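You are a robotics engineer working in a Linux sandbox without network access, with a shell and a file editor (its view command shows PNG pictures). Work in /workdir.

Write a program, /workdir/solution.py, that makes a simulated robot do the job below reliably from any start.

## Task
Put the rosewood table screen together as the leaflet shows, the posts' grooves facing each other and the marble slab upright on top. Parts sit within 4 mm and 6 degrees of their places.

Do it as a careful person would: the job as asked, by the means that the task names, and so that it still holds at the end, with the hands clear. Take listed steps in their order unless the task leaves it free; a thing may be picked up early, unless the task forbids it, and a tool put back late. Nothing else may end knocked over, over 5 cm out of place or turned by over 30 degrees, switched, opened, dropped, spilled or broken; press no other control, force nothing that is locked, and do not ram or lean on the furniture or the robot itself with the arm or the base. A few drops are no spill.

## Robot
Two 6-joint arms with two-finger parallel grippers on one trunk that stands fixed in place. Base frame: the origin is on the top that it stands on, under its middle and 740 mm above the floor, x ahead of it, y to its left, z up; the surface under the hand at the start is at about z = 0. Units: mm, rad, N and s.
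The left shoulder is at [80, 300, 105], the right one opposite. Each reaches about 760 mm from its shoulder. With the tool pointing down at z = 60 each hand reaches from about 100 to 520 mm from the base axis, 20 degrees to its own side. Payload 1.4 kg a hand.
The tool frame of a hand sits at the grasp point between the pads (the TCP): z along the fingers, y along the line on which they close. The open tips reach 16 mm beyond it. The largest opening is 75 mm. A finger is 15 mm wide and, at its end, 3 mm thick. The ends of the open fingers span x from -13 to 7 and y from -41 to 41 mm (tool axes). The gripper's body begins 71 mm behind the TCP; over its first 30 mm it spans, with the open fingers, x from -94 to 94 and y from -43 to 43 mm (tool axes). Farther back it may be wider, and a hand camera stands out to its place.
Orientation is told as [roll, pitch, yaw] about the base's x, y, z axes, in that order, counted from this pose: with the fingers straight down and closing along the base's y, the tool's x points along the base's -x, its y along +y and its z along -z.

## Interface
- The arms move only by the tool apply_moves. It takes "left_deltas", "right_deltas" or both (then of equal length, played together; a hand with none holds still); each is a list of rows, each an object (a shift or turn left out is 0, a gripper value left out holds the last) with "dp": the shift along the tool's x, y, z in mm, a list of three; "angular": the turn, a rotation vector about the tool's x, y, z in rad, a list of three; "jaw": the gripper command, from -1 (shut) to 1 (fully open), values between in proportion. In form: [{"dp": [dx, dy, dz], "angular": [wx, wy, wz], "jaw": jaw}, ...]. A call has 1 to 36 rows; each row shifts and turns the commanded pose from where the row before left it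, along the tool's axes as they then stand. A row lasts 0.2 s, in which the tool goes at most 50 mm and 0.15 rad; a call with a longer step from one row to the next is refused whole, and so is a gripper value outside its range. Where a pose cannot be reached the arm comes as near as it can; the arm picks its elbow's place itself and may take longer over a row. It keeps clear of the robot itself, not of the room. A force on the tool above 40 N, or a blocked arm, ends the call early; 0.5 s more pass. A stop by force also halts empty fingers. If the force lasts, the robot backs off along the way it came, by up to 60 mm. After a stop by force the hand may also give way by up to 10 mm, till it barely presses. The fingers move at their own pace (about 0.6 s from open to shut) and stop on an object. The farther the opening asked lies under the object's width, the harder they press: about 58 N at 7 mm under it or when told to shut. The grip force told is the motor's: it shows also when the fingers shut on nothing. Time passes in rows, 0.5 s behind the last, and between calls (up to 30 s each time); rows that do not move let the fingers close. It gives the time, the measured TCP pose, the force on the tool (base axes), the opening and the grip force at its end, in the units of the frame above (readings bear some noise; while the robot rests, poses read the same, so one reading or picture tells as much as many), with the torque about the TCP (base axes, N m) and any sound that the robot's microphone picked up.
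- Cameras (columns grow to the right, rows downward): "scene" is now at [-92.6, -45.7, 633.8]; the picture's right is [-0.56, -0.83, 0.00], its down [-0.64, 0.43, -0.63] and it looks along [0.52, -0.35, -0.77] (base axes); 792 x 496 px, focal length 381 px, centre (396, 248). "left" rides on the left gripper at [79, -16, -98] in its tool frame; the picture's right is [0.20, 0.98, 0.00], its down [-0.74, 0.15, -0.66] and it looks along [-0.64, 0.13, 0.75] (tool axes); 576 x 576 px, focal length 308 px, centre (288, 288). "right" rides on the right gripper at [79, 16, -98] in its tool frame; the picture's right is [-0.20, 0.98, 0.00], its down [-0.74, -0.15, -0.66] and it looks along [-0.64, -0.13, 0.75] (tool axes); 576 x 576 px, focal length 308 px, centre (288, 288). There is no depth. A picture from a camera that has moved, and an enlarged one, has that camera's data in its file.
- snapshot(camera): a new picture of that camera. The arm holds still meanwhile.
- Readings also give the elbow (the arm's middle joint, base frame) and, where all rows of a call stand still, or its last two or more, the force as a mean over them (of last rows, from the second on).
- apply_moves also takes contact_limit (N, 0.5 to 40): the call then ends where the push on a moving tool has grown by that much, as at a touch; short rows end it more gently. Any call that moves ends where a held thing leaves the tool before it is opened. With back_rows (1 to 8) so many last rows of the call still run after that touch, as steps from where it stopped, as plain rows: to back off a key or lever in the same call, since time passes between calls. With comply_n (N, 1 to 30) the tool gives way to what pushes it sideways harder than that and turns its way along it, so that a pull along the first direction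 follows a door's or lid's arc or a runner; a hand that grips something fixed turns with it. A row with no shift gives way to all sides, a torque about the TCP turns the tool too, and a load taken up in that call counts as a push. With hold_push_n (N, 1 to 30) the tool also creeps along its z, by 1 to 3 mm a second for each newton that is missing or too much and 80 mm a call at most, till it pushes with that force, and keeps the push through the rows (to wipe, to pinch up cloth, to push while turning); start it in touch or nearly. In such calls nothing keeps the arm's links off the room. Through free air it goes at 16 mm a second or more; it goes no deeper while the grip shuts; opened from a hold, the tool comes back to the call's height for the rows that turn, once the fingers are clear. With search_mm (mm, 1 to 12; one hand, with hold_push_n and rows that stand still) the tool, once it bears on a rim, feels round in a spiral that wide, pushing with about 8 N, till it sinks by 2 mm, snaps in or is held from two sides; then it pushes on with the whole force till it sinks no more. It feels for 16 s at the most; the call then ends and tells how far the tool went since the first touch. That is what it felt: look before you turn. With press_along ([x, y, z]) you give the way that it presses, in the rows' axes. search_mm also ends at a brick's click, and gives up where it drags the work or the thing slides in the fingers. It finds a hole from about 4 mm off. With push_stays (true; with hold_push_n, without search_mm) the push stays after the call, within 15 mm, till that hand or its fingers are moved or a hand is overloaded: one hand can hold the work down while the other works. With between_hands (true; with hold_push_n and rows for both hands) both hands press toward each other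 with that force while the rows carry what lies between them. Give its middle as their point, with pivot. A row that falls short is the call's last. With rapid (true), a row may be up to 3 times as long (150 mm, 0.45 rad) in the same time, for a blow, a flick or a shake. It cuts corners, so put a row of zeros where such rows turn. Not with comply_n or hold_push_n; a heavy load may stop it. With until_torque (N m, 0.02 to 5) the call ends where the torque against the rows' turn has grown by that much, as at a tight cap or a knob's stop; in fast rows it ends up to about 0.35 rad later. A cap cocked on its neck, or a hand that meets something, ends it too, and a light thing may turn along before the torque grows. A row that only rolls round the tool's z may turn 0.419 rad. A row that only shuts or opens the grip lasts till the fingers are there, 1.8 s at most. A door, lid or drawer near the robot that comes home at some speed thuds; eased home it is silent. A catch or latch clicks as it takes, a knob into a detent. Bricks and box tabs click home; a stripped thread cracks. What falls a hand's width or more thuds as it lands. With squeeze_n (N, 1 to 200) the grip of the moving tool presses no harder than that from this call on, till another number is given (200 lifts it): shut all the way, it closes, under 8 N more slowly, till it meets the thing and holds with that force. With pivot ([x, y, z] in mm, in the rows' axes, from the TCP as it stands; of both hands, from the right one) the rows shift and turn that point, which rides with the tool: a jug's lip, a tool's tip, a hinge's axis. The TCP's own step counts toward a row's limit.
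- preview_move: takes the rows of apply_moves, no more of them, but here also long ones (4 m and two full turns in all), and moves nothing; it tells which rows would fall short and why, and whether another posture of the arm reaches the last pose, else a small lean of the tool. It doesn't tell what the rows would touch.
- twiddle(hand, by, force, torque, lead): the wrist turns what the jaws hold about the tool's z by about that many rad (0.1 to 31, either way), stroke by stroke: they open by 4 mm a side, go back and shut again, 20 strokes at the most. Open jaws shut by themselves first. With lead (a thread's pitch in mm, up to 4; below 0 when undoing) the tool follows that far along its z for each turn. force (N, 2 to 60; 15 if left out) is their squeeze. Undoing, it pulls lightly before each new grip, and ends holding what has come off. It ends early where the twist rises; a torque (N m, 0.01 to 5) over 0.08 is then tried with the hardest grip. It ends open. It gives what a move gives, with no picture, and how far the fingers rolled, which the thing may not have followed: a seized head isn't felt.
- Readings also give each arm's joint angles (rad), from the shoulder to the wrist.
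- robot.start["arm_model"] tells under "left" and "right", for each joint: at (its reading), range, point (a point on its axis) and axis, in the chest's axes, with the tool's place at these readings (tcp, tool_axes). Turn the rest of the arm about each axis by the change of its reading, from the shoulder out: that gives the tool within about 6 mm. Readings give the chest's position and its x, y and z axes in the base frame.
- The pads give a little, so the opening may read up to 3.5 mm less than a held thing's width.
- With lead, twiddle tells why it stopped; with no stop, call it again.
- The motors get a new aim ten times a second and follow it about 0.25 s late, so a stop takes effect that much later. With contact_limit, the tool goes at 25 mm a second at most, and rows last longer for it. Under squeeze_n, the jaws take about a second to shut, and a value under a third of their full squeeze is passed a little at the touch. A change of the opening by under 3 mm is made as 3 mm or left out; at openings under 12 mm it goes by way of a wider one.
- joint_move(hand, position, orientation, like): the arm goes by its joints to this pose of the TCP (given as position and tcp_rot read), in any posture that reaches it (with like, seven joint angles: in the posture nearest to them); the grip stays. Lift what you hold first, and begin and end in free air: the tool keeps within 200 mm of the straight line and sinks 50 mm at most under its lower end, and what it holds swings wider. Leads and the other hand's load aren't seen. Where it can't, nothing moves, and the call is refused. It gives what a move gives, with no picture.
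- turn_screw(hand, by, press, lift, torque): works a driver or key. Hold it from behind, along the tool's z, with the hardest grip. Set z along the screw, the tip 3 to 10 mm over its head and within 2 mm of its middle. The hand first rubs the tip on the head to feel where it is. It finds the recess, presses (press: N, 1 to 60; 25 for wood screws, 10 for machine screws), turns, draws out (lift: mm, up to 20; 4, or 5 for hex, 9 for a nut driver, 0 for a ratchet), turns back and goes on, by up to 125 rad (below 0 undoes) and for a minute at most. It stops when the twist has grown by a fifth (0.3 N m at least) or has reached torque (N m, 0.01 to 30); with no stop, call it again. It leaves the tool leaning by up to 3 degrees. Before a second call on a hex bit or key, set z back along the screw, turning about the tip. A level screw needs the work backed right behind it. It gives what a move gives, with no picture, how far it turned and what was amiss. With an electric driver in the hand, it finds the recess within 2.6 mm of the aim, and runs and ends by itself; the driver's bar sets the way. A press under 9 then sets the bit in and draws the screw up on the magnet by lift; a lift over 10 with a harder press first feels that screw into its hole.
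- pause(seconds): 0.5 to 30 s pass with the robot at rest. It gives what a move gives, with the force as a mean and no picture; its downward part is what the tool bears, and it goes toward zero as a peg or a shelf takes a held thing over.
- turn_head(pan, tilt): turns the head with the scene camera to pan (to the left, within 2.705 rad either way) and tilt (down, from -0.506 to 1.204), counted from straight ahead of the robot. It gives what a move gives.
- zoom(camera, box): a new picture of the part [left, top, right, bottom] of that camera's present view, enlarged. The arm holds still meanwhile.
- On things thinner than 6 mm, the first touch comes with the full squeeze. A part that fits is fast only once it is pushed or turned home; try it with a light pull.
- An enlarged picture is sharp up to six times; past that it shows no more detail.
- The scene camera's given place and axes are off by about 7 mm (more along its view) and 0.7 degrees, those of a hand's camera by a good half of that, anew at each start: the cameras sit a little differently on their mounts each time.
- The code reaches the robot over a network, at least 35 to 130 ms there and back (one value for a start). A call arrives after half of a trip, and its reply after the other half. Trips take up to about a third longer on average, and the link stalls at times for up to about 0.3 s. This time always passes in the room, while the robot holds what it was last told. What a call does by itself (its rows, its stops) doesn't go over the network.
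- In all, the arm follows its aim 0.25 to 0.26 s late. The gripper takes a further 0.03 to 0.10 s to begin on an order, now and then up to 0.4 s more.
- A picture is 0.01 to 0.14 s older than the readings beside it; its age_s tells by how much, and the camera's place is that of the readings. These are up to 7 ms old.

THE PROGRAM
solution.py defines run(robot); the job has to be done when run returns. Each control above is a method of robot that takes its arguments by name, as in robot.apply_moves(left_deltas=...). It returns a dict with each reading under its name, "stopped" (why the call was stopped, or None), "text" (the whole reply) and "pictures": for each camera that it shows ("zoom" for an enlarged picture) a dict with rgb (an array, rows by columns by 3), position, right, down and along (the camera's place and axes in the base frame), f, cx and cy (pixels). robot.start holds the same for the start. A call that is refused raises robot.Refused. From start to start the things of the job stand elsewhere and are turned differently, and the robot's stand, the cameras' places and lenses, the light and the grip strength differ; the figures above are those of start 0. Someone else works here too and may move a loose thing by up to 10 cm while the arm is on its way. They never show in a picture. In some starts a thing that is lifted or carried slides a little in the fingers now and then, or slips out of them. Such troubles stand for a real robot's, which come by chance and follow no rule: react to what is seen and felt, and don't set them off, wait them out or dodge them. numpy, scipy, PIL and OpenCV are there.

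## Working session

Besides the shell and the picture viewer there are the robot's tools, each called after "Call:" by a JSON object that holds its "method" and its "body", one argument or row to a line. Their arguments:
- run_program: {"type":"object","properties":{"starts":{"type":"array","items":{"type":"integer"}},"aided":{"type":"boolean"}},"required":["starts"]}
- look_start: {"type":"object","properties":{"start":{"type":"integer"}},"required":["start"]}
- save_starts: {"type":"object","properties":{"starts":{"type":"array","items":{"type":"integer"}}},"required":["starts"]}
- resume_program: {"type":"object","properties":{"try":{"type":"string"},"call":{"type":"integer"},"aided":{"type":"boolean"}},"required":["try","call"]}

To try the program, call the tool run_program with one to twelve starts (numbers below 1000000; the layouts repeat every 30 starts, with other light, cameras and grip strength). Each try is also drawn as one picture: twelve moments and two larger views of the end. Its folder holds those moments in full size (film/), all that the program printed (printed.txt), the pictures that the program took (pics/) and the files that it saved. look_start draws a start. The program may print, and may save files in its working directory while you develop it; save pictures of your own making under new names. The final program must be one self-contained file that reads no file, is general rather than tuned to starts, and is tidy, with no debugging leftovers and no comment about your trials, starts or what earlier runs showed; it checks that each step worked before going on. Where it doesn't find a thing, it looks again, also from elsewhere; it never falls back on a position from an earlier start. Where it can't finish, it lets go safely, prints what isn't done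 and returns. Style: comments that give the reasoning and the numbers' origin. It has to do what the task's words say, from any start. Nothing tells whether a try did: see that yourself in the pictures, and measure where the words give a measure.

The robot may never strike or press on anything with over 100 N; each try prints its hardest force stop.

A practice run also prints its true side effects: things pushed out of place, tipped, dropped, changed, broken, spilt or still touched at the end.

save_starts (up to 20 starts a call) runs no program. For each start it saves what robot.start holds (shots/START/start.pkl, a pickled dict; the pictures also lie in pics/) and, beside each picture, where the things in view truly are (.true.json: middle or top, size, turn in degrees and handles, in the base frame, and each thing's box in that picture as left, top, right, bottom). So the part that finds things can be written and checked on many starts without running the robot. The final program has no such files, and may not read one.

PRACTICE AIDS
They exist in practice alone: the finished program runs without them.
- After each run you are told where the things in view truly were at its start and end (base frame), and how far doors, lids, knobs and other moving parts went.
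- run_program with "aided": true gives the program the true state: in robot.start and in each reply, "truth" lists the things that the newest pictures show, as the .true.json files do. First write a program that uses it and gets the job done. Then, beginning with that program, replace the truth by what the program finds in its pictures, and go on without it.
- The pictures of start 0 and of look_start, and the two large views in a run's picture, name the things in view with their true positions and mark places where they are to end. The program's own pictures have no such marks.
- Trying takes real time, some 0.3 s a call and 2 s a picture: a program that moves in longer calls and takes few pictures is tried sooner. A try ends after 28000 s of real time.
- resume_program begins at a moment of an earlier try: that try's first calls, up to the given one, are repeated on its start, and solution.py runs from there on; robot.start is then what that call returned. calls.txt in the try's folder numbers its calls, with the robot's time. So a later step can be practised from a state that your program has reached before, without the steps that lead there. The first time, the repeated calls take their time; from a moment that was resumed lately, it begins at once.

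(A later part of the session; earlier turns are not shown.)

```bash
cd /workdir; cat src/j_job.py
```

```text
# ---------------------------------------------------------------------------------------------
# The job
# ---------------------------------------------------------------------------------------------

PRACTICE_VIEWS = 6
PUSH = 2.5             # N; enough to overcome the joints' friction and slide down a chamfer
RUB_RADII = (2.5, 3.0, 3.5, 4.5, 4.5, 6.0, 6.0)    # friction takes about 2 mm off each
SEATED = 3.0, 4.5 * DEG    # three quarters of what the task allows
MOST_STEPS, MOST_TROUBLES = 45, 12

# A place for a part: its pose in the parent's frame, how far above that it is let go, and the
# ways from there into free air for the laden hand and for the open one.
Spot = namedtuple('Spot', 'parent pose drop laden_way open_way')


class Job:
    def __init__(self, robot):
        self.belief = Belief()
        self.arms = {side: Arm(robot, self.belief, side) for side in SIDES}
        self.eyes = Eyes(robot, self.belief, self.arms)
        self.room = self.working = None
        self.practised, self.failed = set(), []
        self.steps = self.stand_moves = self.troubles = 0

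    # ----- Getting about

    def space(self, side):
        return self.room.space(side, bodies_of(self.belief.scene()))

    def go(self, side, q, skin):
        if not self.arms[side].travel(self.space(side), q, skin, (ROOMY, 12.0, 6.0)):
            raise Trouble(f'the {side} arm finds no free way')

    def use(self, side):
        """Only one arm is out at a time."""
        if self.working not in (None, side):
            opening = round(self.arms[self.working].opening())
            self.go(self.working, self.room.parked[self.working], hand_skin(self.working, opening))
        self.working = side

    def wake(self):
        """Draw both arms in, out of the head camera's way."""
        parked, reach = {}, []
        for side, arm in self.arms.items():
            start = arm.joints()
            parked[side] = np.r_[start[0], PARKED[1:]]
            reach += [apply(pose, body.corners) for q in (start, parked[side])
                      for body, pose in NOMINAL[side].bodies(q, WIDEST)]
            # Up first: the hand may start right behind the slab.
            arm.swing(start - [0, 0.3, 0, 0, 0, 0])
            arm.swing(parked[side])
            self.eyes.mount(side)
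        self.room = Room(self.belief, parked, np.vstack(reach))

    def withdraw(self):
        """From wherever the working arm is: set down what it holds, back out and draw it in."""
        if self.working is None:
            return
        side, belief = self.working, self.belief
        arm = self.arms[side]
        for name in belief.family(side)[1:]:
            if arm.opening() > 3.0:
                lowest = self.eyes.corners([name])[:, 2].min()
                self.lower(arm, shift(z=-lowest) @ arm.pose(), np.zeros(3), 0.0, ())
            self.eyes.forget(name)
        belief.load[side] = NO_LOAD
        if arm.squeezing:
            arm.set_opening(min(arm.opening() + 12, WIDEST))
        self.back_out(arm, hand_skin(side, round(arm.opening())))
        self.use(None)

    def back_out(self, arm, skin):
        hand = arm.pose()
        way = self.space(arm.side).way_out(hand, skin)
        arm.turn_back()
        arm.line(shift(*(40 * UP if way is None else way)) @ hand, 5.0)

    # ----- Finding things

    def take_stock(self):
        """Check what is known and find what is missing: with the head's camera, then with a hand's."""
        self.eyes.review()
        self.eyes.survey()
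        if 'stand' in self.belief.parent or 'holder' in self.belief.parent:
            self.room.widen(self.belief.scene())
            self.look_round()
        if self.eyes.lacking():
            raise Trouble(f"not found: {', '.join(self.eyes.lacking())}")
        self.room.widen(self.belief.scene())

    def look_round(self):
        """Look into the head camera's blind spots, beginning near the things that are known."""
        table = np.mgrid[0:600:30, -630:631:30, 5:6].reshape(3, -1).T.astype(float)
        table = table[inside(self.room.limits, table)]
        middle = self.belief.pose('stand' if 'stand' in self.belief.parent else 'holder')[:3, 3]
        worth = np.exp(-np.linalg.norm(table - middle, axis=1) / 200) * (0.1 + self.eyes.hidden(table))
        for _ in range(6):
            if not self.eyes.lacking():
                return
            options = []
            for side in SIDES:
                q = self.free_postures(side)
                merit = self.eyes.in_sight(side, q, table) @ worth
                options.append((merit.max(), side, q[np.argsort(-merit)]))
            _, side, q = max(options, key=lambda option: option[0])
            self.peek(side, q)
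            worth[self.eyes.in_sight(side, self.arms[side].joints()[None], table)[0]] *= 0.25

    def free_postures(self, side):
        """Random postures with the hand pointing down and so clear that the arm's errors do not matter."""
        q = np.random.default_rng(self.troubles).uniform(JOINT_LOW + 0.2, JOINT_HIGH - 0.2, (150000, 6))
        tools = NOMINAL[side].tool(q)
        q = q[(tools[:, 2, 2] < -0.4) & (np.abs(tools[:, 2, 3] - 180) < 80)
              & (np.abs(NOMINAL[side].joints(tools) - q).max(1) < 1e-6)]
        return q[self.space(side).fits(q, hand_skin(side, WIDEST)[::9], 45.0)]

    def peek(self, side, postures):
        """Look from the first of the postures that the arm can get to."""
        self.use(side)
        space = self.space(side)
        if any(self.arms[side].travel(space, q, hand_skin(side, WIDEST), (35.0, ROOMY)) for q in postures[:20]):
            self.eyes.glance(side)

    def practise(self, side):
        """Look at the stand or the holder from very different postures, to learn the arm's errors."""
        q = self.free_postures(side)
        marks = np.array([self.belief.pose(name)[:3, 3] + 20 * UP for name in ('stand', 'holder')])
        q = q[self.eyes.in_sight(side, q, marks).any(1)]
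        chosen = [WORKING_POSTURE]
        for _ in range(min(PRACTICE_VIEWS, len(q))):
            chosen.append(q[np.min([np.linalg.norm(q - other, axis=1) for other in chosen], 0).argmax()])
        del chosen[0]
        while chosen:
            here = self.arms[side].joints()
            nearest = chosen.pop(np.argmin([np.linalg.norm(here - other) for other in chosen]))
            self.peek(side, q[np.argsort(np.linalg.norm(q - nearest, axis=1))])
        self.practised.add(side)

    def must_see(self, side, names):
        """Look with the hand's camera; what is not there, nor for the head's camera, is lost."""
        for name, seen in self.eyes.look(side, names).items():
            if seen is False and not self.eyes.look('scene', [name])[name]:
                if self.belief.parent[name] != side:
                    self.eyes.forget(name)
                raise Trouble(f'the {name} is not where it was')

    # ----- Handling

    def grip(self, move, spot):
        name, side, grasp = move[:3]
        arm, belief = self.arms[side], self.belief
        names = [spot.parent, name] if spot.parent else [name]
        on_part, way = inverse(belief.pose(name)) @ move.hand, spot.open_way

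        def hand(back=0.0):
            return shift(*back * unit(way)) @ belief.pose(name) @ on_part

        arm.set_opening(grasp.opening)
        self.go(side, arm.joints_for(hand(np.linalg.norm(way))), open_skin(side, grasp))
        self.must_see(side, names)
        arm.line(hand(22.0), 10.0)
        self.must_see(side, names)
        arm.settle(hand(RUN_UP), way, 1.2)
        arm.line(hand())
        if np.linalg.norm(arm.miss(hand())) > 2.0:
            arm.learn(hand())
            arm.line(hand())
        arm.set_opening(0.0)
        if not holds(arm, grasp):
            raise Trouble(f'the grip on the {name} is {arm.opening():.0f} mm wide')
        # The pads have centred the thing and squared it up.
        off = untwist(inverse(arm.pose()) @ belief.pose(name) @ grasp.pose)
        belief.put(name, side, twist(off * [1, 0, 1, 0, 1, 0]) @ inverse(grasp.pose), spread(0.1, 0.1))
        belief.loosen(name, 0.25 * self.eyes.freedom(name))

    def lift(self, move, spot):
        """Take the held part straight up out of the spot, and on into free air."""
        name, side = move[:2]
        arm, belief = self.arms[side], self.belief
        belief.load[side] = WEIGHTS[kind_of(name)], belief.local[name][:3] @ [*shape_of(name).centre, 1]
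        entry = entry_of(name, belief.pose(spot.parent) @ spot.pose, spot.parent == 'stand')
        lifted = shift(z=max(entry[2, 3] - belief.pose(name)[2, 3], 0) + 3) @ arm.pose()
        arm.turn_back()
        arm.line(lifted)
        arm.line(shift(*spot.laden_way) @ lifted, 8.0)
        self.must_see(side, [name])

    def rub(self, arm, hand, point, radius):
        """Rub a part that has stopped short once round its place, with a light push straight down."""
        here = shift(z=-arm.miss(hand, point)[2]) @ hand
        angles = np.linspace(0, 3 * np.pi, 16)
        radii = radius * np.minimum(1, np.minimum(angles, angles[::-1]) / 1.5)
        arm.line(shift(radii * np.cos(angles), radii * np.sin(angles)) @ here, CREEP, PUSH, point)

    def lower(self, arm, hand, point, mouth, radii):
        """Creep down to a pose of the hand; returns how far above its place the point is left.

        `mouth` is the height at which the part enters something.  The arm is so soft that an aim
        a few millimetres below a touch presses with a few newtons.
        """
        radii, height = list(radii), -arm.miss(hand, point)[2]
        while height > 0.8:
            aimed = mouth - 5.0 if height > mouth - 1.5 > 4.0 else max(height - 15.0, -2.5)
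            arm.line(shift(z=aimed) @ hand)
            before, height = height, -arm.miss(hand, point)[2]
            if aimed < 0 and height < 2.0:
                break
            while height - aimed > (3.0 if before - aimed < 14 else 5.0) and height > 2.0:
                if not radii:
                    return height
                self.rub(arm, hand, point, radii.pop(0))
                height = -arm.miss(hand, point)[2]
        return height

    def put(self, move, spot):
        """Carry the held part to a spot and let it down; tells whether it went home."""
        name, side, grasp = move[:3]
        arm, belief = self.arms[side], self.belief
        names = [name, spot.parent] if spot.parent else [name]
        mouth = {None: 0.0, 'holder': SLOT_DEPTH, 'stand': TRAVEL.get(kind_of(name))}[spot.parent]

        def hand(height):
            return shift(z=height) @ belief.pose(spot.parent) @ spot.pose @ inverse(belief.local[name])

        def entry():
            pose = entry_of(name, belief.pose(spot.parent) @ spot.pose, spot.parent == 'stand')
            return pose @ inverse(belief.local[name])

        def foot():
            lowest = apply(spot.pose, shape_of(name).corners)[:, 2].min()
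            return (belief.local[name] @ inverse(spot.pose) @ [*spot.pose[:2, 3], lowest, 1])[:3]

        self.go(side, arm.joints_for(shift(*spot.laden_way) @ entry()), laden_skin(side, grasp, name))
        self.must_see(side, names)
        arm.line(shift(z=6) @ entry(), 8.0)
        if spot.parent:
            self.must_see(side, names)
            arm.settle(hand(mouth + HOVER), UP, 1.0, foot())
            # The hand's camera judges distance along its view poorly; the head's looks across it.
            self.eyes.look('scene', names)
        self.must_see(side, names)
        arm.settle(hand(mouth + HOVER), UP, 1.0 if spot.parent else 2.0, foot())
        height = self.lower(arm, hand(spot.drop), foot(), mouth - spot.drop, RUB_RADII if spot.parent else ())
        return height < 3.0

    def let_go(self, move, spot):
        name, side, grasp = move[:3]
        arm, belief = self.arms[side], self.belief
        belief.load[side], end = NO_LOAD, arm.pose()
        arm.line(end)    # takes the push off
        belief.put(name, spot.parent, spot.pose, spread(0.2, 0.2))
        belief.loosen(name, 0.25 * self.eyes.freedom(name))
        arm.set_opening(grasp.opening)
        arm.turn_back()
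        arm.line(shift(*20 * unit(spot.open_way)) @ end)
        arm.line(shift(*spot.open_way) @ end, 8.0)
        self.must_see(side, [spot.parent, name] if spot.parent else [name])

    def carry(self, move, source, target):
        """Take the held part to the target; if it will not go in, back to where it came from."""
        arm, at = self.arms[move.side], source
        for spot in (target, target, source):
            try:
                if at:
                    self.lift(move, at)
                else:
                    self.back_out(arm, laden_skin(move.side, move.grasp, move.name))
                at = None
                if spot.parent in (None, *self.belief.parent):
                    at = spot
                    if self.put(move, spot):
                        break
                    print(f'The {move.name} does not go home.')
            except Trouble as trouble:
                if not holds(arm, move.grasp):
                    raise
                print(f'Trouble: {trouble}.')
                at = None
        else:
            raise Trouble(f'the {move.name} can be put nowhere')
        self.let_go(move, spot)
        if spot is source:
            raise Trouble(f'the {move.name} had to be put back')

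    def drag(self, move, target):
        """Slide the stand with its parts to the target."""
        arm, belief = self.arms[move.side], self.belief
        start = belief.pose('stand')
        way = np.concatenate([start[None], straight(start, target.pose, 20, 0.1)]) @ inverse(belief.local['stand'])
        try:
            arm.line(np.concatenate([shift(z=1) @ way, way[-1:]]), 6.0)
        finally:
            pose = belief.pose('stand')
            pose = shift(*pose[:2, 3]) @ turn(Z, np.arctan2(pose[1, 0], pose[0, 0]))
            belief.put('stand', None, pose, on_table('stand', pose, 4, 3))
        self.let_go(move, target._replace(pose=pose))

    # ----- The whole

    def progress(self):
        """Which part stands in which seat, and which of these seats are done."""
        standing, filled = {}, set()
        for name in self.belief.family('stand')[1:]:
            pose, kind = self.belief.local[name], kind_of(name)
            seat = min((seat for seat in SEATS if kind_of(seat) == kind), key=lambda seat: gap(SEATS[seat], pose)[0])
            standing[seat] = name
            if any(np.less(gap(SEATS[seat] @ symmetry, pose), SEATED).all() for symmetry in SYMMETRIES[kind]):
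                filled.add(seat)
        return standing, filled

    def undone(self):
        return [seat for seat in SEATS if seat not in self.progress()[1]]

    def step(self):
        """Plan the next move from what is believed now, and make it."""
        belief, (standing, filled) = self.belief, self.progress()
        self.steps += 1
        move = Planner(self.room, belief.scene(), standing, filled, self.failed).next_move(self.stand_moves < 4)
        if move is None:
            raise Trouble('no way is found to go on')
        self.use(move.side)
        if move.side not in self.practised:
            return self.practise(move.side)
        origin, parent = belief.parent[move.name], 'stand' if move.seat else None
        source = Spot(origin, inverse(belief.pose(origin)) @ move.hand @ inverse(move.grasp.pose), 0, *move.ways[1::-1])
        target = Spot(parent, inverse(belief.pose(parent)) @ move.goal, move.drop, *move.ways[2:])
        self.stand_moves += move.name == 'stand'
        # A grasp that has led to trouble costs more the next time.
        self.failed.append((move.name, move.side, move.grasp))
        self.grip(move, source)
        if move.name == 'stand' and standing:
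            self.drag(move, target)
        else:
            self.carry(move, source, target)
        self.failed.pop()

    def work(self):
        """Step by step; after any trouble, and at the end, draw back and see how things stand."""
        while self.troubles < MOST_TROUBLES:
            try:
                self.withdraw()
                self.take_stock()
                if not self.undone() or self.steps >= MOST_STEPS:
                    return
                while self.undone() and self.steps < MOST_STEPS:
                    self.step()
            except Trouble as trouble:
                self.troubles += 1
                print(f'Trouble: {trouble}.')


def holds(arm, grasp):
    """The pads give by up to 3.5 mm."""
    return -3.5 < arm.opening() - grasp.width < 2.0


def run(robot):
    job = Job(robot)
    try:
        job.wake()
        job.work()
        job.withdraw()
    except Trouble as trouble:
        print(f'Trouble: {trouble}.')
    print(f"Not done: {', '.join(job.undone())}." if job.undone() else 'The screen is put together.')
```

```bash
cd /workdir; cat src/f_grasps.py; head -c 25000 src/g_plan.py
```

```text
# ---------------------------------------------------------------------------------------------
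# Ways to hold each part
# ---------------------------------------------------------------------------------------------

Grasp = namedtuple('Grasp', 'pose width opening cost')    # the tool's pose in the part's frame
TIP_HALF = 9.5         # half the width of a fingertip
TIP_CLEAR = 3.3        # left between a fingertip and what the part lies on


def grasp_at(tip, azimuth, tilt, width, cost=0.0, roll=0):
    """Grasp with the middle of the fingertips at this point of the part."""
    # The thin parts stand close together in the holder, so the fingers open less for them.
    opening = width + (12 if width < 10 else 16)
    return Grasp(shift(*tip) @ leaning(azimuth, tilt, roll) @ shift(3.5, 0, -17), width, opening, cost)


def tip_height(floor, tilt):
    return floor + TIP_CLEAR + TIP_HALF * abs(np.sin(tilt * DEG))


def post_grasps():
    grasps = []
    for azimuth in (0, 90, 180, 270):
        half, width = (9, 20) if azimuth % 180 == 0 else (10, 18)
        # From the side: to raise a post that lies (the hand cannot be quite level over the
        # stand, hence the tilts below 90), or only to lay it down elsewhere.
        # The camera sees only up to 80 mm toward the tenon, and the mortise should be in view.
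        sides = [(tilt, z, 0, max((z + 26) * np.sin(tilt * DEG) - 58, 0) / 4)
                 for tilt in (48, 55, 63, 72) for z in (34, 44, 55, 70)]
        sides += [(tilt, 55, roll, 1.0) for tilt in (90, 110) for roll in (0, 180)] + [(70, 55, 180, 1.0)]
        for tilt, z, roll, cost in sides:
            tip = turn(Z, azimuth * DEG)[:3, :3] @ [-tip_height(-half, 90 - tilt), 0, z]
            grasps.append(grasp_at(tip, azimuth, tilt, width, cost, roll))
        # From above: to turn a post that stands.
        for tilt in (12, 24, 36, 48):
            tip = turn(Z, azimuth * DEG)[:3, :3] @ [tilt / 5, 0, POST_LENGTH - 26]
            grasps.append(grasp_at(tip, azimuth, tilt, width, 0.5))
    return grasps


def bracket_grasps():
    """The fingers have to stay off the post, which is 1 mm from the straight edge.

    Either their sloping back edge is toward it, with the hand tilted so that this edge is
    upright, or their straight front edge is, with the camera above the post.  Where the holder
    allows neither, an upright hand takes the bracket out and stands it on the table.
    """
    return ([grasp_at((x, 0, z), 0, tilt, 8, (8 - x) / 5)
             for tilt in (42, 48, 55) for x, z in ((8, 20), (8, 30), (3, 15))]
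            + [grasp_at((4.5, 0, z), 180, tilt, 8, 0.5) for tilt in (-30, -20, -10, 0) for z in (20, 30)]
            + [grasp_at((7, 0, z), 0, tilt, 8) for tilt in (0, 12, 24, 34) for z in (20, 32)])


def bar_grasps(floor, width):
    """Panel and rail; held off the middle, the hand fits lower between the posts."""
    return [grasp_at((x, 0, tip_height(floor, tilt)), 0, tilt, width, abs(x) / 30)
            for tilt in (-15, 0, 8, 15, 22, 30, 40) for x in (-48, -36, -24, -12, 0)]


def stand_grasps():
    """By the middle of the beam, which is over its centre of mass."""
    return [grasp_at((0, 0, tip_height(5, tilt)), 0, tilt, 17.6, abs(tilt) / 30) for tilt in (-15, 0, 20, 35)]


def from_both_ends(grasps):
    return grasps + [grasp._replace(pose=HALF_TURN @ grasp.pose) for grasp in grasps]


GRASPS = {'post': post_grasps(), 'bracket': bracket_grasps(),
          'panel': from_both_ends(bar_grasps(HOLDER_TOP - SLOTS['panel'][2, 3], 8)),
          'rail': from_both_ends(bar_grasps(0, 18)),
          # By the top of the frame, over its centre of mass; so high up the hand has to lean.
          'slab': from_both_ends([grasp_at((12, 0, SLAB_HEIGHT - 17), 0, tilt, 14) for tilt in (34, 42, 50, 58)]),
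          'stand': from_both_ends(stand_grasps())}
# With a post in it the stand is dragged by the end of a foot, or by the beam while there is room.
DRAG_GRASPS = GRASPS['stand'] + from_both_ends([grasp_at((x, -42, tip_height(1, tilt)), 90, tilt, 28, 2.0)
                                                for x in (-POST_X, POST_X) for tilt in (44, 52)])


# ---------------------------------------------------------------------------------------------
# Where an arm has room
# ---------------------------------------------------------------------------------------------

TIGHT = 2.5            # least clearance of a hand that creeps, guided by a close look
ROOMY = 18.0           # clearance on the way: a moving arm trails its aim and cuts corners
SLACK_NOW, SLACK_LATER = 0.07, 0.13    # rad to spare in the joints, now and for later steps
WALL = 5000.0


def prisms_of(bodies):
    """Outline from above and height of each solid."""
    solids = [apply(pose, solid) for body, pose in bodies for solid in body.solids]
    return [(cv2.convexHull(solid[:, :2].astype(np.float32))[:, 0], solid[:, 2].max()) for solid in solids]


def bodies_of(scene, without=()):
    return [(shape_of(name), pose) for name, pose in scene.items() if name not in without]


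def open_skin(side, grasp):
    return hand_skin(side, grasp.opening)


def laden_skin(side, grasp, name):
    return np.vstack([hand_skin(side, grasp.width), apply(inverse(grasp.pose), shape_of(name).skin)])


class Space:
    """Obstacles as a relief with 1 mm cells.  Nothing here overhangs, so up is always free.

    `terraces` are nested outlines with the height that is to be kept inside them; outside the
    first there is wall.  `arm` is the linkage that is to move among the obstacles.
    """

    def __init__(self, prisms, terraces=(), arm=None):
        self.prisms, self.terraces, self.arm = sorted(prisms, key=lambda prism: prism[1]), terraces, arm
        outlines = np.vstack([outline for outline, _ in terraces or prisms])
        self.origin = outlines.min(0) - 45
        self.size = (outlines.max(0) + 45 - self.origin).astype(int)
        self.reliefs = {}

    def relief(self, margin):
        if margin not in self.reliefs:
            heights = np.full(self.size[::-1], WALL if self.terraces else -WALL, np.float32)
            for outline, top in self.terraces:
                cv2.fillConvexPoly(heights, (outline - self.origin).astype(np.int32), top + margin)
            for outline, top in self.prisms:
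                outline = np.round((outline - self.origin) * 8).astype(np.int32)
                cv2.fillConvexPoly(heights, outline, float(top + margin), shift=3)
                cv2.polylines(heights, [outline], True, float(top + margin), int(2 * margin), shift=3)
            self.reliefs[margin] = heights
        return self.reliefs[margin]

    def clear(self, points, margin, table=True):
        """Whether all points (along the last axis but one) keep the margin, also from the table."""
        x = np.clip(points[..., 0] + (0.5 - self.origin[0]), 0, self.size[0] - 1).astype(int)
        y = np.clip(points[..., 1] + (0.5 - self.origin[1]), 0, self.size[1] - 1).astype(int)
        heights = self.relief(margin)[y, x]
        return (points[..., 2] > (np.maximum(heights, margin) if table else heights)).all(-1)

    def tightness(self, side, grasp, hand):
        """Cost of how near the hand, shut or open, comes to anything."""
        skin = apply(hand, np.vstack([hand_skin(side, grasp.width), open_skin(side, grasp)]))
        cost = np.inf
        for margin, then in ((TIGHT, 3.0), (4.0, 1.0), (6.5, 0.0)):
            if skin[:, 2].min() < TIGHT or not self.clear(skin, margin, table=False):
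                break
            cost = then
        return cost

    def fits(self, q, skin, margin, table=True):
        """Whether the arm, with these points on its tool, is in reach and clear, for each row of q."""
        good = slack(q) > 0.03
        links = self.arm.links(q[good])
        arm = np.concatenate([apply(links[link], LINKS[link].skin[::3]) for link in (2, 3)], 1)
        good[good] = self.clear(apply(links[-1], skin), margin, table) & self.clear(arm, max(margin, ROOMY))
        return good

    def strain(self, hands, rise, least):
        """Cost of reaching each of these tool poses and of rising from it; infinite if impossible."""
        spare = np.minimum(*(slack(self.arm.joints(shift(z=z) @ hands)) for z in (0, rise)))
        far = np.linalg.norm(hands[..., :2, 3] - self.arm.base[:2, 3], axis=-1)
        # Far out the arm is softer and less exact.  Keeping to one arm saves getting to know the other.
        cost = 20 * np.maximum(0.28 - spare, 0) + np.maximum(far - 420, 0) / 80 + 0.5 * (self.arm.side == 'left')
        return np.where(spare > least, cost, np.inf)

    def reach(self, grasp, poses, rise, least, margin):
        """Cost of holding a part at each of many poses; the check of the clearance is coarse."""
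        hands = poses @ grasp.pose
        cost = self.strain(hands, rise, least)
        good = np.isfinite(cost)
        skin = open_skin(self.arm.side, grasp)[::17]
        good[good] = self.fits(self.arm.joints(hands[good]), skin, margin, table=False)
        return np.where(good, cost + grasp.cost, np.inf)

    def way_out(self, hand, skin):
        """The shift along a short straight way from a tight spot into free air, or None."""
        # The fingers close along a level line, and slide off a part at right angles to it.
        level = apply(turn(Z, np.array([0, 4, 1, 3, 5, 7, 2, 6]) * np.pi / 4), np.cross(hand[None, :3, 1], UP))[:, 0]
        ways = [UP] + [unit(way + rise * UP) for rise in (1.5, 0.5, 0) for way in level]
        found = []
        for way in ways:
            steps = np.arange(1, 45)[:, None] * 4.0 * way
            q = self.arm.joints(shift(*steps.T) @ hand)
            for k in range(1, min([len(steps)] + [end for end, _ in found]), 2):
                if slack(q[k]) < 0.05 or not self.fits(q[k - 1:k + 1], skin, TIGHT - 0.5).all():
                    break
                if self.fits(q[k:k + 1], skin, ROOMY + 2)[0]:
                    found.append((k - 8, steps[k]))    # a later way has to be 30 mm shorter to win
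                    break
        return found[-1][1] if found else None

    def route(self, start, goal, skin, margin):
        """Joint angles of the corners of a free way, or None."""
        ends = [start, goal]
        raised = [self.arm.joints(shift(z=z) @ self.arm.tool(q)) for q in ends for z in (40, 90, 150)]
        reared = [q + share * (np.r_[q[0], PARKED[1:4], q[4:]] - q) for q in ends for share in (0.35, 0.7, 1)]
        nodes = ends + [q for q in raised + reared + [np.r_[q[0], PARKED[1:]] for q in ends] if slack(q) > 0.05]

        @functools.cache
        def free(i, j):
            way = self.arm.between(nodes[i], nodes[j], 12)
            return all(self.fits(way[k::4], skin, margin).all() for k in (2, 0, 1, 3))

        def length(path):
            return sum(np.linalg.norm((nodes[a] - nodes[b]) * [1, 1, 1, 0.6, 0.5, 0.3]) + 0.1
                       for a, b in zip(path, path[1:]))

        paths = [(0, *via, 1) for count in range(3) for via in itertools.permutations(range(2, len(nodes)), count)]
        for path in sorted(paths, key=length):
            if all(free(a, b) for a, b in zip(path, path[1:])):
                return [nodes[k] for k in path[1:]]
        return None


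def grown(points, margin):
    """Outline from above of the points, with a margin round it."""
    ring = margin * np.array([[np.cos(a), np.sin(a)] for a in np.arange(16) * np.pi / 8])
    return cv2.convexHull((points[:, None, :2] + ring).reshape(-1, 2).astype(np.float32))[:, 0]


def inside(outline, points):
    normals = (np.roll(outline, -1, 0) - outline)[:, ::-1] * [-1, 1]
    return (points[..., :2] @ normals.T >= (outline * normals).sum(1)).all(-1)


class Room:
    """What is not part of the job: the robot's fixed parts, the resting arm, other kits and walls."""

    def __init__(self, belief, parked, first_reach):
        self.belief, self.parked, self.first_reach = belief, parked, first_reach
        self.known = np.zeros((0, 3))
        self.limits = self.top = self.terraces = None

    def widen(self, scene):
        """Table and room are convex, so all is safe that lies between things known to be safe."""
        for name, pose in scene.items():
            corners = box((-210, 210), [0], [0]) if kind_of(name) == 'leaflet' else shape_of(name).corners
            self.known = np.vstack([self.known, apply(pose, corners)])
        # The robot stands on the table, too.  The things lie well inside the table's rim.
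        feet = np.clip(self.known, [30, -300, 0], [30, 300, 0])
        points = np.vstack([self.known, feet])
        self.top = grown(points, 45)
        self.limits = grown(np.vstack([grown(points, 170), grown(self.first_reach, 30)]), 0)
        # Beyond this kit's place stands another: small blocks nearby, a column farther off.
        self.terraces = [(self.limits, 150.0), (grown(points, 170), 40.0), (self.top, -WALL)]

    def spots(self, step):
        """A grid of poses on the table, within good reach of an arm."""
        places = np.mgrid[100:560:step, -640:640:step].reshape(2, -1).T
        away = np.min([np.linalg.norm(places - arm.base[:2, 3], axis=1) for arm in NOMINAL.values()], 0)
        places = places[inside(self.top, places) & (away < 440)]
        return (shift(*places.T)[:, None] @ turn(Z, np.arange(0, 360, 15) * DEG)).reshape(-1, 4, 4)

    def space(self, side, bodies):
        """The space for this arm, or for a thing on the table (side None)."""
        resting = [piece for other in SIDES if side not in (None, other)
                   for piece in self.belief.linkage(other).bodies(self.parked[other], WIDEST)]
        return Space(prisms_of(bodies + resting + self.belief.fixed_bodies()), self.terraces,
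                     side and self.belief.linkage(side))


# ---------------------------------------------------------------------------------------------
# Planning.  Costs are on one scale, on which an extra pick and place is ten.
# ---------------------------------------------------------------------------------------------

HOVER = 8.0            # height over the mouth of a seat at which a part is lined up
LIFT_OUT = SLOT_DEPTH + HOVER
EXTRA_MOVE = 10.0
OUT_OF_REACH = 35.0    # a seat for which the stand will have to be dragged, with its parts in it

# One pick and place.  `hand` is the tool's pose at the pick and `goal` the part's at the end, both
# in the base frame; the part is let go `drop` above the goal, which lies in `seat`, if in any.
# `ways` lead into free air: from the pick, from the lifted part, from the entry and from the goal.
Move = namedtuple('Move', 'name side grasp hand goal seat drop ways', defaults=[None])
NO_MOVE = (np.inf, None)


def entry_of(name, pose, seated):
    """Where a part waits before it goes down to this pose; a bracket also keeps off its post."""
    kind = kind_of(name)
    if not seated:
        return shift(z=LIFT_OUT) @ pose
    return shift(z=TRAVEL[kind] + HOVER) @ pose @ shift(x=-4.0 * (kind == 'bracket'))


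def frame_of(seats):
    """The stand with parts in these seats, in its own frame."""
    return Space(prisms_of(bodies_of({'stand': np.eye(4), **{seat: SEATS[seat] for seat in seats}})))


def cheapest(options):
    """Tuples that begin with a cost: the finite ones, cheapest first."""
    return sorted((option for option in options if np.isfinite(option[0])), key=lambda option: option[0])


class Planner:
    """Finds the next move for one state of the work.

    `scene` has the poses of all things; `standing` tells which part stands in which seat, and
    `filled` which of these seats are done (a post may stand in its mortise but face wrongly).
    A way to hold a thing is a `key`, (side, number of the grasp); `failed` lists the
    (name, side, grasp) that have led to trouble.
    """

    def __init__(self, room, scene, standing, filled, failed):
        self.room, self.scene, self.standing, self.filled, self.failed = room, scene, standing, filled, failed
        self.assembly = frozenset(['stand', *standing.values()])
        self.low = frozenset(name for name in scene if kind_of(name) in ('post', 'rail')) - self.assembly
        self.spaces, self.known_picks = {}, {}
        self.to_fill = sorted((seat for seat in SEATS if seat not in filled), key=lambda seat: seat not in standing)
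        # The leaflet's order is kept, but the seats of one kind may be filled in any order.
        self.next_seats = [seat for seat in self.to_fill if kind_of(seat) == kind_of(self.to_fill[0])]
        if self.to_fill[0] in standing:
            del self.next_seats[1:]

    def moved(self, name, goal):
        """The planner for the same state with one thing elsewhere."""
        change, family = goal @ inverse(self.scene[name]), self.assembly if name == 'stand' else [name]
        scene = {other: change @ pose if other in family else pose for other, pose in self.scene.items()}
        return Planner(self.room, scene, self.standing, self.filled, self.failed)

    def space(self, side, without=frozenset()):
        if (side, without) not in self.spaces:
            self.spaces[side, without] = self.room.space(side, bodies_of(self.scene, without))
        return self.spaces[side, without]

    def parts_for(self, seat):
        if seat in self.standing:
            return [self.standing[seat]]
        return [name for name in self.scene if kind_of(name) == kind_of(seat) and name not in self.assembly]

    def gone_by(self, seat):
        """The things that will have left their present places by this seat's turn."""
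        return frozenset(name for name in self.scene if kind_of(name) in ORDER[:ORDER.index(kind_of(seat))])

    def picks(self, name, gone=frozenset()):
        """{key: (cost, tool pose)} for taking a thing from where it is."""
        if (name, gone) in self.known_picks:
            return self.known_picks[name, gone]
        found = self.known_picks[name, gone] = {}
        # The panel stands so near the slab that the hand has to lean away from the slab.
        leans = np.array((0, 5, -5, 7, -7, 9, -9) if name == 'panel' else (0,))
        raised = shift(z=15 * np.abs(leans) * DEG)    # the lower finger keeps its height
        for side, (number, grasp) in itertools.product(SIDES, enumerate(GRASPS[kind_of(name)])):
            space, key = self.space(side, gone | {name}), (side, number)
            at = shift(*(grasp.pose @ shift(z=10))[:3, 3])
            hands = self.scene[name] @ raised @ at @ turn(X, leans * DEG) @ inverse(at) @ grasp.pose
            costs = space.strain(hands, LIFT_OUT + 12, SLACK_NOW) + np.abs(leans) / 2
            costs += 4 * sum(tried[:2] == (name, side) and tried[2] is grasp for tried in self.failed)
            for cost, hand in cheapest(zip(costs, hands)):
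                if cost < found.get(key, NO_MOVE)[0]:
                    cost += space.tightness(side, grasp, hand)
                    if cost < found.get(key, NO_MOVE)[0]:
                        found[key] = cost, hand
        return found

    def rest_of(self, name):
        """How a thing can be set down on the table for a new grip; None if it cannot."""
        kind, pose = kind_of(name), self.scene[name]
        if kind not in RESTS or name in self.standing.values():
            return None
        # A post stays on the side it lies on: the fingers cannot get under it to roll it.
        return shift(*-(pose @ [*shape_of(name).centre, 1])[:2]) @ pose if kind == 'post' else RESTS[kind][0]

    def table_keys(self, name):
        """The ways to hold a thing that keep the hand off the table when it rests there."""
        rest = self.rest_of(name)
        return [(side, number) for side in SIDES for number, grasp in enumerate(GRASPS[kind_of(name)])
                if rest is not None and apply(rest @ grasp.pose, open_skin(side, grasp))[:, 2].min() > TIGHT]

    def beginnings(self, name, gone):
        """{key: rough cost} of getting a thing into the hand, at once or with a new grip."""
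        costs = {key: cost for key, (cost, _) in self.picks(name, gone).items()}
        return {**{key: EXTRA_MOVE + 2 + min(costs.values(), default=np.inf) for key in self.table_keys(name)}, **costs}

    def holds(self, seat, pose, present, stands, keys, least):
        """{key: (cost for each pose of the stand, drop)} for holding a part at a pose on the stand."""
        kind, frame, found = kind_of(seat), frame_of(present), {}
        for side, number in keys:
            grasp, space = GRASPS[kind][number], self.space(side, self.assembly | self.gone_by(seat) | self.low)
            # Between the posts the hand cannot always follow a panel or rail right down.
            for drop in range(0, 37 if kind in ('panel', 'rail') else 1, 4):
                end = shift(z=drop) @ pose
                tight = frame.tightness(side, grasp, end @ grasp.pose)
                if np.isfinite(tight):
                    cost = space.reach(grasp, stands @ end, TRAVEL[kind] + HOVER + 14 - drop, least, 100 * least)
                    found[side, number] = cost + tight + drop / 6, drop
                    break
        return found

    def endings(self, seat, present, stands, keys, least):
        """Options (cost for each pose of the stand, key, pose on the stand, drop) for a seat."""
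        kind = kind_of(seat)
        poses = [(SEATS[seat] @ symmetry, 0.0) for symmetry in SYMMETRIES[kind]]
        if kind == 'post' and seat not in self.standing:
            # A hand that has raised a post is on its groove's side, where the other post may be.
            # The tenon is square, so the post can be set in facing away and turned afterwards.
            tops = [(side, n) for side in SIDES for n, grasp in enumerate(GRASPS[kind]) if grasp.pose[2, 3] > 105]
            right = self.holds(seat, SEATS[seat], present, stands, tops, least)
            for wrong in SEATS[seat] @ turn(Z, np.array([90, -90, 180]) * DEG):
                twists = [cost + right[key][0] for key, (cost, _) in
                          self.holds(seat, wrong, present, stands, right, least).items()]
                if twists:
                    poses.append((wrong, EXTRA_MOVE + np.min(twists, 0)))
        return [(cost + extra, key, pose, drop) for pose, extra in poses
                for key, (cost, drop) in self.holds(seat, pose, present, stands, keys, least).items()]

    def passable(self, move):
        """The move with its ways in and out at both ends; None if one of them is blocked."""
        name, side, grasp = move[:3]
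        before, during = self.space(side), self.space(side, frozenset([name]))
        after = self.room.space(side, bodies_of({**self.scene, name: move.goal}))
        laden = laden_skin(side, grasp, name)
        ends = ((before, move.hand, open_skin(side, grasp)),
                (during, entry_of(name, move.hand @ inverse(grasp.pose), name in self.standing.values()) @ grasp.pose, laden),
                (during, entry_of(name, move.goal, bool(move.seat)) @ grasp.pose, laden),
                (after, shift(z=move.drop) @ move.goal @ grasp.pose, open_skin(side, grasp)))
        ways = []
        for space, hand, skin in ends:
            ways.append(space.way_out(hand, skin))
            if ways[-1] is None:
                return None
        lifted, entry = (during.arm.joints(shift(*way) @ end[1]) for way, end in zip(ways[1:3], ends[1:3]))
        return move._replace(ways=ways) if during.route(lifted, entry, laden[::5], 12.0) else None

    def first_passable(self, name, options, seat, helps=bool):
        """(cost, move) for the cheapest of the options (cost, key, goal, drop) that can be done."""
        for cost, key, goal, drop in cheapest(options)[:10]:
            grasp, hand = GRASPS[kind_of(name)][key[1]], self.picks(name)[key][1]
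            move = self.passable(Move(name, key[0], grasp, hand, goal, seat, drop))
            if move and helps(move):
                return cost, move
        return NO_MOVE

    def is_free(self, name, poses, margin, without=frozenset()):
        """Whether the table is free for a thing at each of these poses."""
        skin = apply(poses, shape_of(name).skin[::5])
        return (self.space(None, without | {name}).clear(skin, margin, table=False)
                & inside(self.room.top, skin[:, ::5]).all(1))

    def at_table(self, name, key, poses):
        space = self.space(key[0], frozenset([name]))
        return space.reach(GRASPS[kind_of(name)][key[1]], poses, LIFT_OUT + 12, SLACK_LATER, 14.0)

    def lay(self, name, poses, then, helps=bool):
        """(cost, move) that sets a thing down at one of the poses; `then` is what follows on each."""
        poses, then, options = poses[np.isfinite(then)], then[np.isfinite(then)], []
        keys = set(self.table_keys(name))
        for cost, key in cheapest((cost, key) for key, (cost, _) in self.picks(name).items() if key in keys)[:16]:
            costs = cost + self.at_table(name, key, poses) + then
            options += [(costs[k], key, poses[k], 0) for k in np.argsort(costs)[:8:4]]
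        return self.first_passable(name, options, None, helps)

    def relay(self, name, worth, future, helps=bool):
        """(cost, move) that sets a thing down where it can be taken with a better grip.

        `worth` tells for each key what the rest costs; `future` is the planner for that time.
        """
        wanted = cheapest((worth.get(key, np.inf), key) for key in self.table_keys(name))[:12]
        if not wanted:
            return NO_MOVE
        poses = self.room.spots(30) @ self.rest_of(name)
        poses = poses[self.is_free(name, poses, 25.0) & future.is_free(name, poses, 25.0)]
        then = np.min([cost + future.at_table(name, key, poses) for cost, key in wanted], 0)
        far = np.linalg.norm(poses[:, :3, 3] - self.scene[name][:3, 3], axis=1)
        return self.lay(name, poses, EXTRA_MOVE + then + far / 150, helps)

    def options_for(self, seat, present):
        """Options (cost, key, goal, drop) for a seat with the stand where it is, and the best for each key."""
        stand, names = self.scene['stand'], self.parts_for(seat)
        keys = {key for name in names for key in [*self.picks(name), *self.table_keys(name)]}
        options = cheapest((cost[0], key, stand @ pose, drop) for cost, key, pose, drop in
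                           self.endings(seat, present, stand[None], sorted(keys), SLACK_NOW))
        return options, {key: cost for cost, key, _, _ in reversed(options)}

    def set_in(self, name, seat, options):
        """(cost, move) that takes a part straight to a seat by one of these options."""
        picks = self.picks(name)
        return self.first_passable(name, [(picks[key][0] + cost, key, *more)
                                          for cost, key, *more in options if key in picks], seat)

    def part_move(self):
        """The best move that brings a next part toward its seat with the stand where it is, or None."""
        tasks, seats = [], self.next_seats
        if not self.standing:
            # The bare stand is the same after half a turn; the order of its two seats matters.
            seats = [seats[self.outlook(self.scene['stand'] @ BOTH_WAYS, SLACK_NOW + 0.02).argmin()]]
        for seat in seats:
            options, worth = self.options_for(seat, [other for other in self.standing if other != seat])
            tasks += [(options[0][0], name, seat, options, worth) for name in self.parts_for(seat) if options]
        best = NO_MOVE
        for least, name, seat, options, _ in cheapest(tasks):
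            if least < best[0]:
                best = min(best, self.set_in(name, seat, options), key=lambda found: found[0])
        for least, name, seat, options, worth in cheapest(tasks):
            if least + 1.5 * EXTRA_MOVE < best[0]:
                cost, move = self.relay(name, worth, self,
                                        lambda move: self.moved(name, move.goal).set_in(name, seat, options)[1])
                if cost + 0.5 * EXTRA_MOVE < best[0]:
                    return move
        return best[1]

    def outlook(self, stands, least):
        """Cost of the rest of the job for each pose of the stand."""
        total, can_go_on, present = 0, False, list(self.filled)
        for seat in self.to_fill:
            starts = [self.beginnings(name, self.gone_by(seat)) for name in self.parts_for(seat)]
            options = self.endings(seat, present, stands, sorted({key for start in starts for key in start}), least)
            # Any of the loose parts may be the one that is left for this seat.
            cost = np.mean([np.min([np.full(len(stands), OUT_OF_REACH)] + [start[key] + cost for cost, key, _, _ in options
                                                                          if key in start], 0) for start in starts], 0)
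            total, present = total + cost, present + [seat]
            can_go_on |= (cost < OUT_OF_REACH) & (seat in self.next_seats[:4 if self.standing else 1])
        return np.where(can_go_on, total, np.inf)

    def better_places(self, go_on_here):
        """Poses for the stand that are worth the move, their costs, and the things
```

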